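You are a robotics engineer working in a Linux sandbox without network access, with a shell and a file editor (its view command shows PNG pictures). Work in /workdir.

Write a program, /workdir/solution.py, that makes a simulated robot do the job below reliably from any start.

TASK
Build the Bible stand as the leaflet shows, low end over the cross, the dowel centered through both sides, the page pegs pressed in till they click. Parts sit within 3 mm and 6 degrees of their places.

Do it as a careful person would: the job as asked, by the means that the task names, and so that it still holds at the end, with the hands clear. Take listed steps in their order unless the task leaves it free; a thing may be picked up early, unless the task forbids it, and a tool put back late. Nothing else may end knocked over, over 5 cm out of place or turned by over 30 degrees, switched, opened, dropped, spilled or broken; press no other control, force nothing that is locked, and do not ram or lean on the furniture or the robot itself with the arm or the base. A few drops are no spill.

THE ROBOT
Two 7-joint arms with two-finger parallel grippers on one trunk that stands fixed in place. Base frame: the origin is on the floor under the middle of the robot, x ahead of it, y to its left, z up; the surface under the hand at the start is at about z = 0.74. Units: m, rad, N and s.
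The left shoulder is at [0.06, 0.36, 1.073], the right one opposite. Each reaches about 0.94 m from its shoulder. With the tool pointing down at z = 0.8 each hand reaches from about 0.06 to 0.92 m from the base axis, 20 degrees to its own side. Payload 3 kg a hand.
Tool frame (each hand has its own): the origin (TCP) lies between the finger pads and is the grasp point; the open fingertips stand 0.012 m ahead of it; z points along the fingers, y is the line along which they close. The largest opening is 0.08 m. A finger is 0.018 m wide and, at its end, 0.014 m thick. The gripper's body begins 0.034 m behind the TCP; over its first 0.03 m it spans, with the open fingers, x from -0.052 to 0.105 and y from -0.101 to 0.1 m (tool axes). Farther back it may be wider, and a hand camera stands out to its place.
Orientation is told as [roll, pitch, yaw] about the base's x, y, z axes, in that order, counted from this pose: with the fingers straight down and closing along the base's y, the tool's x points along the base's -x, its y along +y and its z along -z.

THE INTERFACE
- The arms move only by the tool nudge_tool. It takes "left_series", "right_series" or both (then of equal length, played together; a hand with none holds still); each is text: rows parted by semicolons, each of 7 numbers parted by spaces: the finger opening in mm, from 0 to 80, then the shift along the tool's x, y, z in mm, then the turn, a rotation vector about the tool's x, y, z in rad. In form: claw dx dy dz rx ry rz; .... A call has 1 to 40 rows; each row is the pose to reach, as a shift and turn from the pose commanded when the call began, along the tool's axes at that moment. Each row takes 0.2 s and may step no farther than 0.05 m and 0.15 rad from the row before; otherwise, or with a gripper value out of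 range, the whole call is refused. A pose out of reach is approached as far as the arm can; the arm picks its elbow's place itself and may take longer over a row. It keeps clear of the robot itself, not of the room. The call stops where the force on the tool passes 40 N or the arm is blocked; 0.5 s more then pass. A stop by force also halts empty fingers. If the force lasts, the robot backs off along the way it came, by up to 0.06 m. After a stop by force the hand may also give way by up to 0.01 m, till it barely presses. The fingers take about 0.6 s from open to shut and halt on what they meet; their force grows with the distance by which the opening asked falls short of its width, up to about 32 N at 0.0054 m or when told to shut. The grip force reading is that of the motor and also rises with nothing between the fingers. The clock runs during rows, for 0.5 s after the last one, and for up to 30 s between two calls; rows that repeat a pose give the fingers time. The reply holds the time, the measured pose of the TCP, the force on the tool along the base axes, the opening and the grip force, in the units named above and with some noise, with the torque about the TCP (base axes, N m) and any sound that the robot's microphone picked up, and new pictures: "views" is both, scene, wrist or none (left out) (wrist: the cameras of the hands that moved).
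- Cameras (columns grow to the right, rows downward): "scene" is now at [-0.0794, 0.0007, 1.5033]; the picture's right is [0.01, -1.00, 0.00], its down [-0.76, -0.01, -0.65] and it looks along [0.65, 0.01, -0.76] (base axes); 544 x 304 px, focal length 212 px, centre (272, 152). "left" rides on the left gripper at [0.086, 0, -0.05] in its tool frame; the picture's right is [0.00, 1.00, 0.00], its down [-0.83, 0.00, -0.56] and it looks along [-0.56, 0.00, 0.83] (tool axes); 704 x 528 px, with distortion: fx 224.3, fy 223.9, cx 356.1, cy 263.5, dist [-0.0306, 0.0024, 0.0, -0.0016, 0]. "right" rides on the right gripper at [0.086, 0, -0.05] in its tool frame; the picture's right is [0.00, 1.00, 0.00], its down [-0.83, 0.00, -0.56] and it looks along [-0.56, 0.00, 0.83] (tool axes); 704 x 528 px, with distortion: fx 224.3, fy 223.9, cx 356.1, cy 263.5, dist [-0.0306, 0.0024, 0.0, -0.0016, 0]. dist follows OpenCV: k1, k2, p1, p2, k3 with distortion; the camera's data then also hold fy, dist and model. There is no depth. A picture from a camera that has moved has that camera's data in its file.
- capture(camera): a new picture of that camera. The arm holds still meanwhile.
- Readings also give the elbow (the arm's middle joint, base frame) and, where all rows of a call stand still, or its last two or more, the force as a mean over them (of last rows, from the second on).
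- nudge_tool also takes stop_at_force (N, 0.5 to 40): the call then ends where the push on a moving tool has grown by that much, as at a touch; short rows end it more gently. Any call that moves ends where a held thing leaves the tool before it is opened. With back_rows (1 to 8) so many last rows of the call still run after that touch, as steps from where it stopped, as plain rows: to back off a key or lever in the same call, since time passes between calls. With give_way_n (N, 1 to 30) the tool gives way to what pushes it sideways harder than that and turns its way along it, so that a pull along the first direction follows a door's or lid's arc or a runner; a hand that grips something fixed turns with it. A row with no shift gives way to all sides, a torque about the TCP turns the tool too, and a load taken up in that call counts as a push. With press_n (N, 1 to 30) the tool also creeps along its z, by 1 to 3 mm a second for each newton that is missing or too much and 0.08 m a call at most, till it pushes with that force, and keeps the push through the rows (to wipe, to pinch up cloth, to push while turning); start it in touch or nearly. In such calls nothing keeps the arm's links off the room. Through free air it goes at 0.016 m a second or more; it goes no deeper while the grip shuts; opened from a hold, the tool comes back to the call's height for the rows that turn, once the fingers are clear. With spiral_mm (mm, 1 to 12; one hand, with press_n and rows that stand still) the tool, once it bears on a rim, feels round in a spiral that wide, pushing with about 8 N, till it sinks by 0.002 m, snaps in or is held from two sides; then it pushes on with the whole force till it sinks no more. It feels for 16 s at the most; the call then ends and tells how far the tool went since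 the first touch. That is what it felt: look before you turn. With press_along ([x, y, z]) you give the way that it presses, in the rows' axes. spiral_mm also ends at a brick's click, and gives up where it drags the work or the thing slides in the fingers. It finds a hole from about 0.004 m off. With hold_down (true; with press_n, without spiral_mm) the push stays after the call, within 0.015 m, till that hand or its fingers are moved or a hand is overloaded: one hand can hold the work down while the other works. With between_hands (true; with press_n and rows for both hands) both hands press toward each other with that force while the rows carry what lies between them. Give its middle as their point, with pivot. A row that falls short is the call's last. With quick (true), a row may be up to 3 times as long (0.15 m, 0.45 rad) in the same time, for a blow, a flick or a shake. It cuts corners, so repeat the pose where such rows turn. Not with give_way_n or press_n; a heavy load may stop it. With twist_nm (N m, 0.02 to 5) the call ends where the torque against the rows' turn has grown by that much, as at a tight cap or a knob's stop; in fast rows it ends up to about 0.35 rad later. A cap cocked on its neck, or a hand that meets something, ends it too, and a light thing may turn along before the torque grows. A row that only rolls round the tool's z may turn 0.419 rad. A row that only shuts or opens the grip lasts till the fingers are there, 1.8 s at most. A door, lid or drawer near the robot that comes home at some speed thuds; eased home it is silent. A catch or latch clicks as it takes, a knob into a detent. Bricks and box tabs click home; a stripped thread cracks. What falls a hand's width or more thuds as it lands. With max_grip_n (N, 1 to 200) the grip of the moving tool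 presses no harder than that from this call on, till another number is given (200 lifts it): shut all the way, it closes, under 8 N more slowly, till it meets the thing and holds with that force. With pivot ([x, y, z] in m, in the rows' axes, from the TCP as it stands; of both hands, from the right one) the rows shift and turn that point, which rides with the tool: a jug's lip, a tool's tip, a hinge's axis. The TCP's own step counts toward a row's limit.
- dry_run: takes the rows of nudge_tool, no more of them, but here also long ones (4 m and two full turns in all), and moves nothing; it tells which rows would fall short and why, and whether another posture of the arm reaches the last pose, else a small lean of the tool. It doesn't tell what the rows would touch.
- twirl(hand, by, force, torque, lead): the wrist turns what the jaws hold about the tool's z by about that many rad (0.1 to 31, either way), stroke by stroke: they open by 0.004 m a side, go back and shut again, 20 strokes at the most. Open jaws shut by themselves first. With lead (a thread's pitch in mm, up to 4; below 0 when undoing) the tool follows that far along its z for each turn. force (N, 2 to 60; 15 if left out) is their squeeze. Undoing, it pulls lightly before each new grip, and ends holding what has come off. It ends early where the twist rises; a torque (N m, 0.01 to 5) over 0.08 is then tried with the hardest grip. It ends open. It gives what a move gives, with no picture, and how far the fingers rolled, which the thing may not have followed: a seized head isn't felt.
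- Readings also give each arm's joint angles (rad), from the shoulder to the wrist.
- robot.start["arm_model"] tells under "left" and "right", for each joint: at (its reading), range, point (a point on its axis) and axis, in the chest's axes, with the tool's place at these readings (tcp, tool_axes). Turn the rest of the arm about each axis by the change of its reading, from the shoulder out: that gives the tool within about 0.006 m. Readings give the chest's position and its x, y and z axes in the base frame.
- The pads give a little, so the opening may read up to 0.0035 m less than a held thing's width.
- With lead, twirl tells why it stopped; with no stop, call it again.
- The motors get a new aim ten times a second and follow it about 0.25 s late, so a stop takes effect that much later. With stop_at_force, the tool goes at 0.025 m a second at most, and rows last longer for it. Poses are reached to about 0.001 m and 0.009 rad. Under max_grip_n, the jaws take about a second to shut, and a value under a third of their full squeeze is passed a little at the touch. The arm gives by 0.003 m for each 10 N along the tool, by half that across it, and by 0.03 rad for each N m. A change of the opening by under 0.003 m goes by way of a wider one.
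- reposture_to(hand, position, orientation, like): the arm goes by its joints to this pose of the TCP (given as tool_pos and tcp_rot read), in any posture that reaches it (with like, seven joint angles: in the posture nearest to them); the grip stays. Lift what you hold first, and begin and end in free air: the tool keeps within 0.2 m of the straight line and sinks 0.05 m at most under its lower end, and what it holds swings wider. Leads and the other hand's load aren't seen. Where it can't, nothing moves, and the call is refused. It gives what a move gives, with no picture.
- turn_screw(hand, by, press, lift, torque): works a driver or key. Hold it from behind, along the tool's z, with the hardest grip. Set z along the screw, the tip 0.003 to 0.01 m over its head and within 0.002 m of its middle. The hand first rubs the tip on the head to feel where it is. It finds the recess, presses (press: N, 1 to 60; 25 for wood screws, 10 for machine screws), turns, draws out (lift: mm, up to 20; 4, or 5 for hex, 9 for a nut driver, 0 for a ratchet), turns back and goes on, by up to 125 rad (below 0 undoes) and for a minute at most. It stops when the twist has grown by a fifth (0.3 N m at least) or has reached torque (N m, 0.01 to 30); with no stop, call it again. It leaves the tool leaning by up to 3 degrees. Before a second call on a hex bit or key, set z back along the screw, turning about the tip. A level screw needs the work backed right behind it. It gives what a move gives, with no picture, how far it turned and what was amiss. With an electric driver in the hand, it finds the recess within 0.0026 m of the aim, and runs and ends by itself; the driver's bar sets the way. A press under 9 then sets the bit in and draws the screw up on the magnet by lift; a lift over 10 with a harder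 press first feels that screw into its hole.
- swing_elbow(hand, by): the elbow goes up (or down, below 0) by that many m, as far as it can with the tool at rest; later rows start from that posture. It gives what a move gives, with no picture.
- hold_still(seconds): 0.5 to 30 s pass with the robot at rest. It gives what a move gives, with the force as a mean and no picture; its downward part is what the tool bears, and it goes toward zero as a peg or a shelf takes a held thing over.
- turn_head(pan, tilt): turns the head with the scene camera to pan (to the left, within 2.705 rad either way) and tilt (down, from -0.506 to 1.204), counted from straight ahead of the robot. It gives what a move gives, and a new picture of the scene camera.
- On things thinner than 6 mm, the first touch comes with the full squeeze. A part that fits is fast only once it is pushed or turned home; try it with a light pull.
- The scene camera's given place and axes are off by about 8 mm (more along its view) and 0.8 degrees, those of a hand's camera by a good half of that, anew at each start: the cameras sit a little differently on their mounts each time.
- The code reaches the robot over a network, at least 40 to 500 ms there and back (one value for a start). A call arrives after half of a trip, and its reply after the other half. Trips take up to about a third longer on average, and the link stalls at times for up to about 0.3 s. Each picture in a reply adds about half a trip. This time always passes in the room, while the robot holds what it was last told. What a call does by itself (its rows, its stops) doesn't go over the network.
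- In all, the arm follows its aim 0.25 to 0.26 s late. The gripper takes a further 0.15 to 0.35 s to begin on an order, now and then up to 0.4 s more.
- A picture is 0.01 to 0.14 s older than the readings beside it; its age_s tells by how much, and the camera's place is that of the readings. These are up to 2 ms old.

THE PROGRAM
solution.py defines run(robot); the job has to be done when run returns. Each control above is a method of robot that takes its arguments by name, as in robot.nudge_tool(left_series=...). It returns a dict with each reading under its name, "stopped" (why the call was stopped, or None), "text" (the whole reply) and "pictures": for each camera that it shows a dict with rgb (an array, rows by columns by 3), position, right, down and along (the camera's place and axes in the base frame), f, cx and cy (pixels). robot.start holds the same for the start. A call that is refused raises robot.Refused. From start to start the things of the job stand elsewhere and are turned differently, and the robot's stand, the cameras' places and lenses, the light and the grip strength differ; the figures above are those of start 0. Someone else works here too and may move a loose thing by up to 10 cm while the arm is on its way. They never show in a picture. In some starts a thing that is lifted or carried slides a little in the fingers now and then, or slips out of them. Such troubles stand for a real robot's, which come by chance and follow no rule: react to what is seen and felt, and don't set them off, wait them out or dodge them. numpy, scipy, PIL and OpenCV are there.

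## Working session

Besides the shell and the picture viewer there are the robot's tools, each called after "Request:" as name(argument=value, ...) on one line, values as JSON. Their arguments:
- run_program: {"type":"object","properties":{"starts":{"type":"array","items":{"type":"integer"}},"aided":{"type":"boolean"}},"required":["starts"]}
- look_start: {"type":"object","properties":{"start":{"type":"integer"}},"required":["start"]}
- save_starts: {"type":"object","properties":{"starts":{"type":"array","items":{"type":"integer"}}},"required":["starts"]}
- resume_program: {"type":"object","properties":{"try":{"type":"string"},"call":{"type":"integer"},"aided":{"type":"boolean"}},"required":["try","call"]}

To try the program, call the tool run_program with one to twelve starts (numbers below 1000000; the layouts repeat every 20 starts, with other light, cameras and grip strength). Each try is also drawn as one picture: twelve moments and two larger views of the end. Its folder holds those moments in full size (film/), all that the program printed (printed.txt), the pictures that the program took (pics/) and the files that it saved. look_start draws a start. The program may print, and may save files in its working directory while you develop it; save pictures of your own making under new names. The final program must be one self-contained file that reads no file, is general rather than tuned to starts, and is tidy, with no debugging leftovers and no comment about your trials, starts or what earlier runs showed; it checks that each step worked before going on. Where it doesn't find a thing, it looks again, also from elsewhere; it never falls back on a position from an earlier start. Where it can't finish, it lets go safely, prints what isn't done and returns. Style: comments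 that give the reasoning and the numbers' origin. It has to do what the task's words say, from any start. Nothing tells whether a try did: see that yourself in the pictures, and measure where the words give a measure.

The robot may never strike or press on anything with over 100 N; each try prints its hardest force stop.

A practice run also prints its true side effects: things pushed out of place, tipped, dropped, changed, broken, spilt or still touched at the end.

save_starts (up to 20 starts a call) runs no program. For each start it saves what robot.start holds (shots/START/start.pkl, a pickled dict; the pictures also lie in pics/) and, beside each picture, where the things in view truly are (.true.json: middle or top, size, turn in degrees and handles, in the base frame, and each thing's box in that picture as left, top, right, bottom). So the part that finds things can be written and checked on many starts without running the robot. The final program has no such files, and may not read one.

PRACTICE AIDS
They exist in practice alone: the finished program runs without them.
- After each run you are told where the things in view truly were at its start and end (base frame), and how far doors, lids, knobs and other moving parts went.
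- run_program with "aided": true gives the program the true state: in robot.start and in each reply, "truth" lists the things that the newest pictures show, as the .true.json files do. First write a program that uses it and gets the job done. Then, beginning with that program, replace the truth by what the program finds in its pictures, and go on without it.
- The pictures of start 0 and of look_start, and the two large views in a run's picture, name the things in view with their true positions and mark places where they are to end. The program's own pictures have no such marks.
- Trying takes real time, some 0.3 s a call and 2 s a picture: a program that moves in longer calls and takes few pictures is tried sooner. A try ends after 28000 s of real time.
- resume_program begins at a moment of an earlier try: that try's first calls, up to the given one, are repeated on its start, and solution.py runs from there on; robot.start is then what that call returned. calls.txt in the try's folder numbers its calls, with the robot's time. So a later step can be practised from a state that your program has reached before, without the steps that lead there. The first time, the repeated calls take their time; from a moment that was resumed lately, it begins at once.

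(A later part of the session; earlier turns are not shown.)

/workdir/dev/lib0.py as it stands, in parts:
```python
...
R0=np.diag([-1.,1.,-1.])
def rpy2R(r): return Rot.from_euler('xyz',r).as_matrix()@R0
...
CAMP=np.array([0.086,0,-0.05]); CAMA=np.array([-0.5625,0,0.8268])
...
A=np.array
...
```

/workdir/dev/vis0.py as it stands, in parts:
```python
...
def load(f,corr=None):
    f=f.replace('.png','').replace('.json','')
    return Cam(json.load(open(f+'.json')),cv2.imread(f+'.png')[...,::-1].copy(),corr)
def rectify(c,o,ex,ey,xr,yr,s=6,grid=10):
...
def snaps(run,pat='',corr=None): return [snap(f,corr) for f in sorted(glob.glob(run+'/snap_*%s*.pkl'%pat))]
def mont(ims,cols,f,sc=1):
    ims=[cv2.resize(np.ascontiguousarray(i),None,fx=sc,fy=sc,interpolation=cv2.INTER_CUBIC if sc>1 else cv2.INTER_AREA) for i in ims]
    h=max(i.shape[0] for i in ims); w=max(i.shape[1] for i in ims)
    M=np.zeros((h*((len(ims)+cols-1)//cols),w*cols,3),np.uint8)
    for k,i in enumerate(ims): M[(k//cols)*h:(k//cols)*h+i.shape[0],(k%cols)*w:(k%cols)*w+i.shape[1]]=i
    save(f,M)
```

View /workdir/dev/a.png

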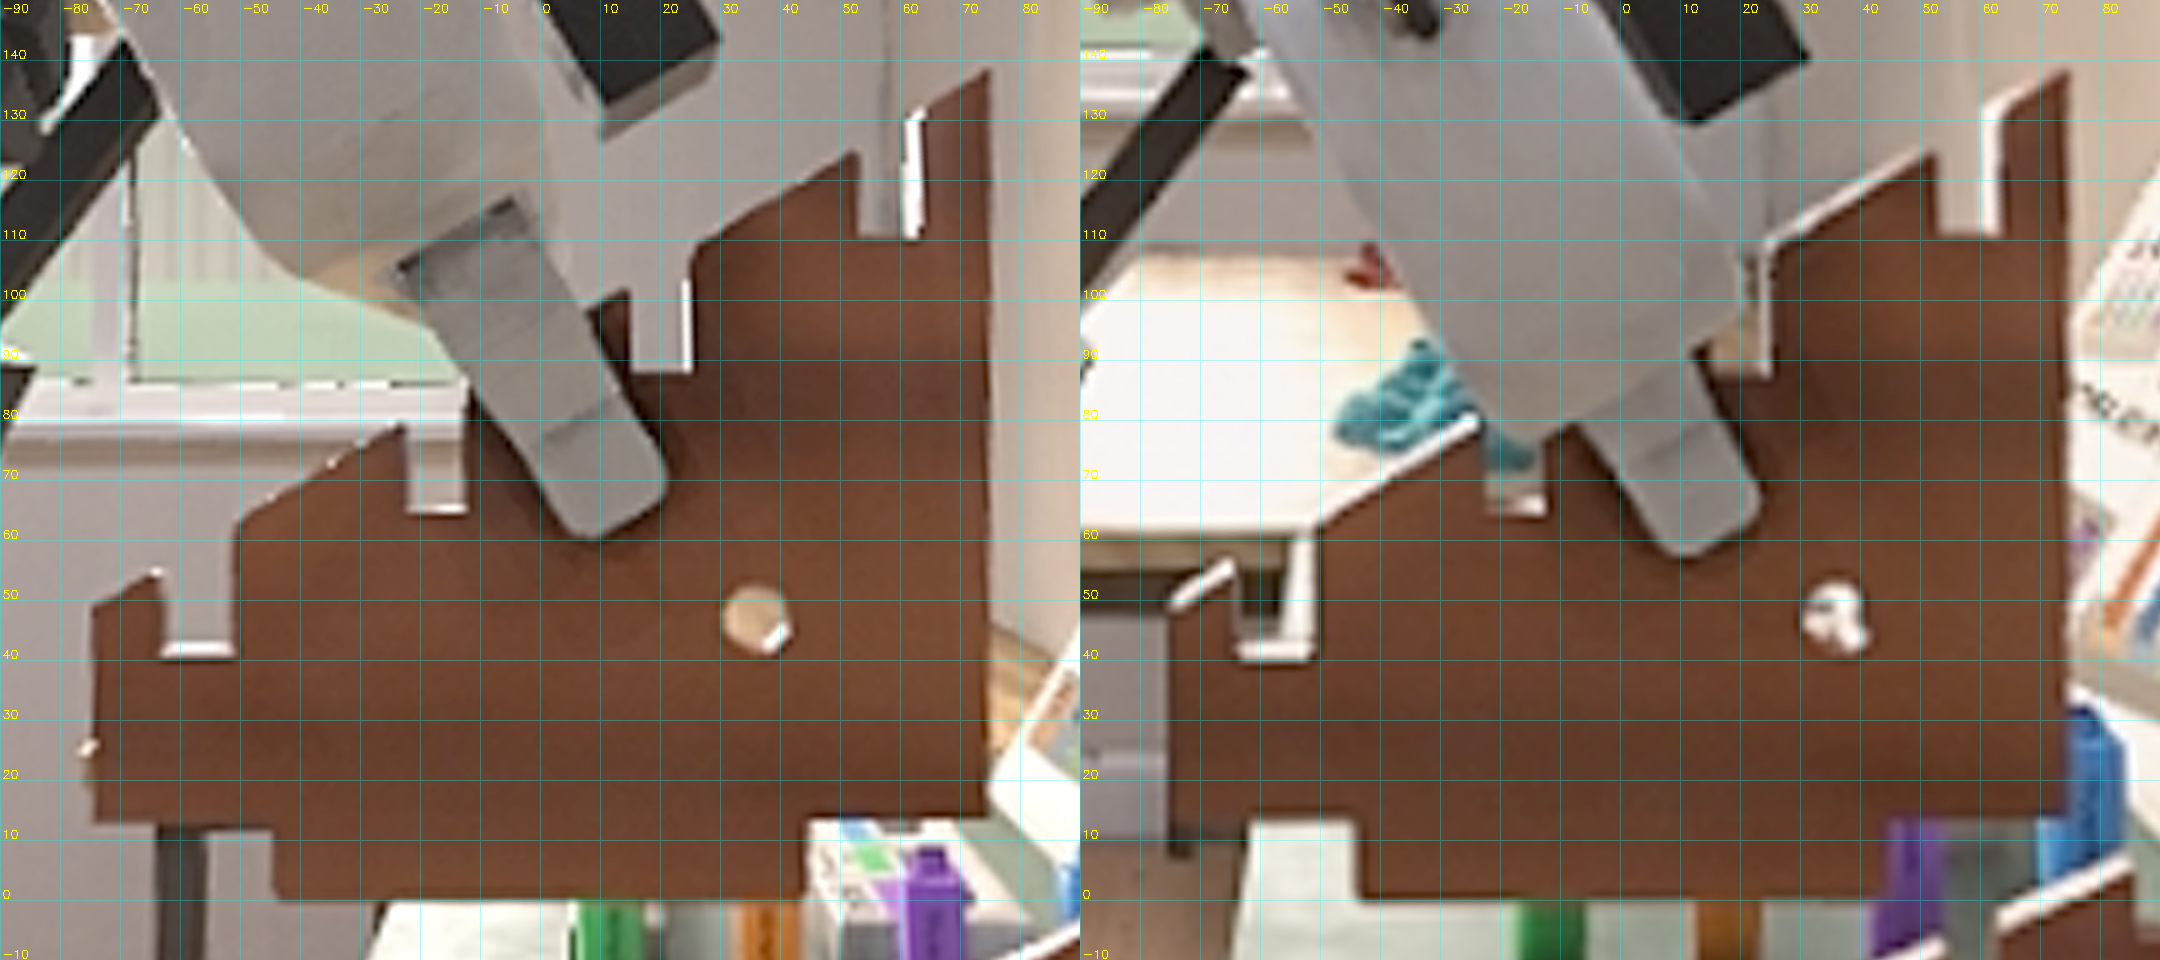

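View /workdir/dev/b.png

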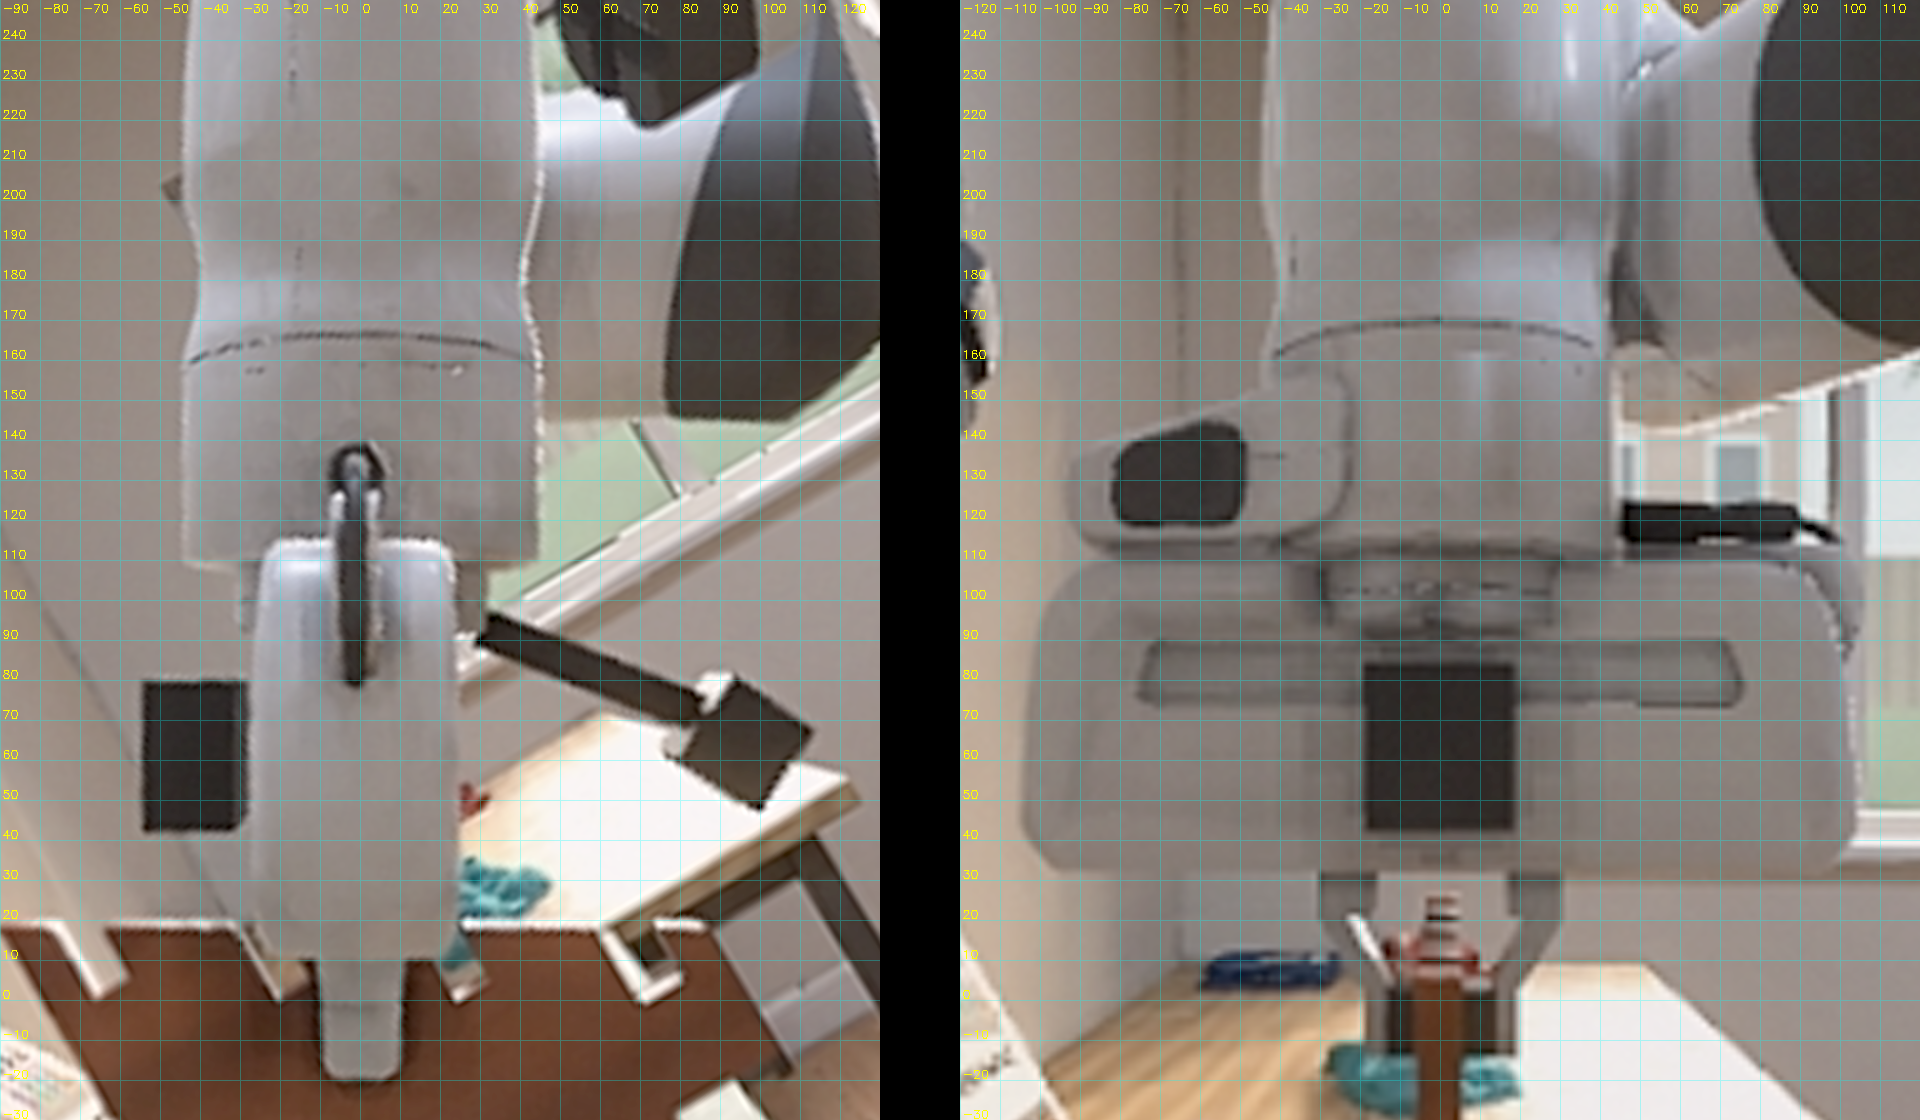

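```bash
cd /workdir; cat > dev/t2.py <<'E'
import sys; sys.path.insert(0,'dev')
from vis0 import *
from lib0 import *
np.set_printoptions(suppress=True,linewidth=200)
C=pickle.load(open('dev/c0.pkl','rb'))
S=snaps('runs/004_start0',corr=C)
def tool(c,h): return A(c.state[h+'_tool_pos']),rpy2R(c.state[h+'_tcp_rot'])
for H in ('left','right'):
  for c in S:
    if c.hand!=H: continue
    p,Q=tool(c,c.hand); print(c.hand,np.round(p,2),np.round((c.p0-p-Q@CAMP)*1000,1),np.round(1000*Rot.from_matrix(Q.T@c.R0).as_rotvec(),1))
for s in range(6):
    st=pickle.load(open(f'shots/{s}/start.pkl','rb'))
    for h in ('left','right'):
        p,Q=A(st[h+'_tool_pos']),rpy2R(st[h+'_tcp_rot']); d=st['pictures'][h]
        print(s,h,np.round((d['position']-p-Q@CAMP)*1000,1),np.round((A(st['arm_model'][h]['tcp'])+st['chest position']-p)*1000,1),d['f'],d['fy'],d['cx'],d['cy'],d['dist'],d['along'])
ims=[]
for k,v0 in ((21,.024),(26,.045)):
    c=S[k]; p,Q=tool(c,'left'); F=Q@R0.T
    ims.append(rectify(c,p+F@A([0,-.0045 if k==21 else -.006,-v0]),F[:,0],F[:,2],(-110,110),(-10,60),8))
mont(ims,1,'dev/a.png')
ims=[]
for k in (31,29):
    c=S[k]; p,Q=tool(c,'left')
    ims.append(rectify(c,p,Q[:,1],-Q[:,2],(-30,30),(-35,25),14,5))
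c=S[28]; ims.append(rectify(c,[.442,.129,.74],[0,-1,0],[0,0,1],(-30,30),(-10,50),14,5))
mont(ims,3,'dev/b.png',.8)
E
python3 dev/t2.py
```

```text
left [0.5  0.   1.02] [ 0.2  1.  -0.1] [-466.3 -468.  1520.9]
left [0.5  0.05 1.02] [-0.1  1.  -0.3] [-467.3 -466.3 1519.8]
left [0.5  0.05 0.98] [-0.2  1.1 -0.5] [-466.4 -467.  1520.1]
left [0.45 0.11 1.09] [ 0.2  0.9 -0.3] [-466.9 -466.8 1520.3]
left [0.5  0.13 1.09] [-0.1  1.4 -0.6] [-467.9 -466.7 1519.6]
left [ 0.61 -0.01  0.9 ] [-0.5  0.6 -0.2] [-467.7 -468.6 1519.2]
left [0.6  0.03 0.92] [0.2 1.1 0.3] [-467.  -467.8 1520.9]
left [ 0.58 -0.03  0.92] [-0.2  0.6 -0.2] [-467.5 -467.9 1521.4]
left [ 0.62 -0.02  0.9 ] [ 0.   0.5 -0.1] [-466.8 -466.7 1519.9]
left [0.6  0.19 0.81] [-0.3  0.5  0.2] [-468.5 -466.8 1520.6]
left [0.6  0.19 0.77] [-0.1  0.5 -0. ] [-467.9 -466.6 1520.3]
left [0.6  0.19 0.93] [-0.   0.8 -0.3] [-468.8 -466.6 1520.1]
left [0.6  0.29 0.83] [-0.2  0.5  0. ] [-468.2 -466.5 1520.2]
left [0.6  0.29 0.79] [-0.1  0.4  0.2] [-468.5 -466.7 1520. ]
left [0.6  0.29 0.95] [-0.1  0.6 -0.2] [-468.  -466.4 1519.7]
left [0.44 0.13 0.8 ] [-0.2  0.5  0.1] [-469.1 -468.6 1521.3]
left [0.44 0.13 0.77] [-0.2  0.8 -0.1] [-467.7 -467.2 1521.2]
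left [0.44 0.13 0.91] [ 0.1  0.6 -0.1] [-468.6 -466.7 1520.1]
right [ 0.61 -0.01  0.9 ] [-0.9 -1.7  0.4] [-468.3 -466.6 1519.6]
right [ 0.6  -0.04  0.92] [-0.8 -1.9  0.3] [-469.7 -468.2 1520.2]
right [0.58 0.01 0.92] [-0.9 -1.4  0.5] [-467.5 -466.3 1519.7]
right [0.62 0.   0.9 ] [-0.8 -1.1  0.9] [-467.9 -467.6 1519.8]
right [ 0.53 -0.16  0.87] [-1.  -1.5  0.5] [-468.4 -468.4 1520.1]
right [ 0.56 -0.15  0.82] [-1.6 -1.9  0.3] [-468.6 -468.6 1520. ]
right [ 0.56 -0.16  0.82] [-1.5 -1.8  0.3] [-468.6 -468.6 1520.4]
right [ 0.56 -0.16  0.95] [-1.4 -1.2  0.2] [-467.9 -468.9 1521. ]
right [0.5  0.02 1.03] [-0.7 -2.1  0.1] [-469.1 -469.7 1519.3]
right [ 0.5  -0.01  0.99] [-0.9 -1.6 -0.2] [-468.2 -469.4 1519.3]
right [0.5  0.02 1.03] [-1.1 -1.9  0.1] [-468.  -469.8 1520.2]
right [ 0.5  -0.01  0.99] [-0.8 -1.8 -0. ] [-468.5 -469.  1519.6]
right [0.5  0.03 1.01] [-0.8 -2.2  0.3] [-467.7 -469.7 1519.9]
right [0.5  0.05 1.  ] [-1.  -2.1  0.2] [-466.9 -468.4 1520.2]
0 left [0.1 0.9 0.1] [ 0.3 -0.2  0.1] 224.3 223.9 356.1 263.5 [-0.0306  0.0024  0.     -0.0016  0.    ] [ 0.5625  0.0008 -0.8268]
0 right [-0.8 -1.7  0.7] [ 0.1 -0.3 -0.1] 224.3 223.9 356.1 263.5 [-0.0306  0.0024  0.     -0.0016  0.    ] [ 0.5622  0.0007 -0.827 ]
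1 left [ 1.1 -0.3 -1. ] [ 0.3 -0.2 -0. ] 224.3 223.9 356.1 263.5 [-0.0306  0.0024  0.     -0.0016  0.    ] [ 0.5613  0.0002 -0.8276]
1 right [-0.3  1.1  0.2] [-0.1 -0.1 -0.2] 224.3 223.9 356.1 263.5 [-0.0306  0.0024  0.     -0.0016  0.    ] [ 0.5612  0.0001 -0.8277]
2 left [-0.5 -0.7 -0.1] [ 0.1 -0.2  0.1] 224.3 223.9 356.1 263.5 [-0.0306  0.0024  0.     -0.0016  0.    ] [ 0.5628  0.0001 -0.8265]
2 right [1.  1.3 0.2] [-0.2 -0.1  0. ] 224.3 223.9 356.1 263.5 [-0.0306  0.0024  0.     -0.0016  0.    ] [ 0.5628  0.0002 -0.8265]
3 left [-0.4  0.6 -0.2] [ 0.1 -0.1  0.1] 224.3 223.9 356.1 263.5 [-0.0306  0.0024  0.     -0.0016  0.    ] [ 0.5624 -0.0005 -0.8269]
3 right [ 0.3 -1.2  0.5] [-0.4 -0.1  0.2] 224.3 223.9 356.1 263.5 [-0.0306  0.0024  0.     -0.0016  0.    ] [ 0.5627  0.0001 -0.8266]
4 left [ 0.1 -0.5 -0.2] [ 0.2 -0.2 -0.1] 224.3 223.9 356.1 263.5 [-0.0306  0.0024  0.     -0.0016  0.    ] [ 0.5621  0.001  -0.827 ]
4 right [-0.3  1.7  0.3] [-0.1 -0.2 -0.2] 224.3 223.9 356.1 263.5 [-0.0306  0.0024  0.     -0.0016  0.    ] [ 0.5624  0.0012 -0.8269]
5 left [-0.3 -0.8 -0.5] [-0.2 -0.2 -0.3] 224.3 223.9 356.1 263.5 [-0.0306  0.0024  0.     -0.0016  0.    ] [ 0.5623  0.0001 -0.8269]
5 right [0.9 1.3 0.7] [-0.3  0.   0.1] 224.3 223.9 356.1 263.5 [-0.0306  0.0024  0.     -0.0016  0.    ] [ 0.5622  0.0002 -0.827 ]
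```

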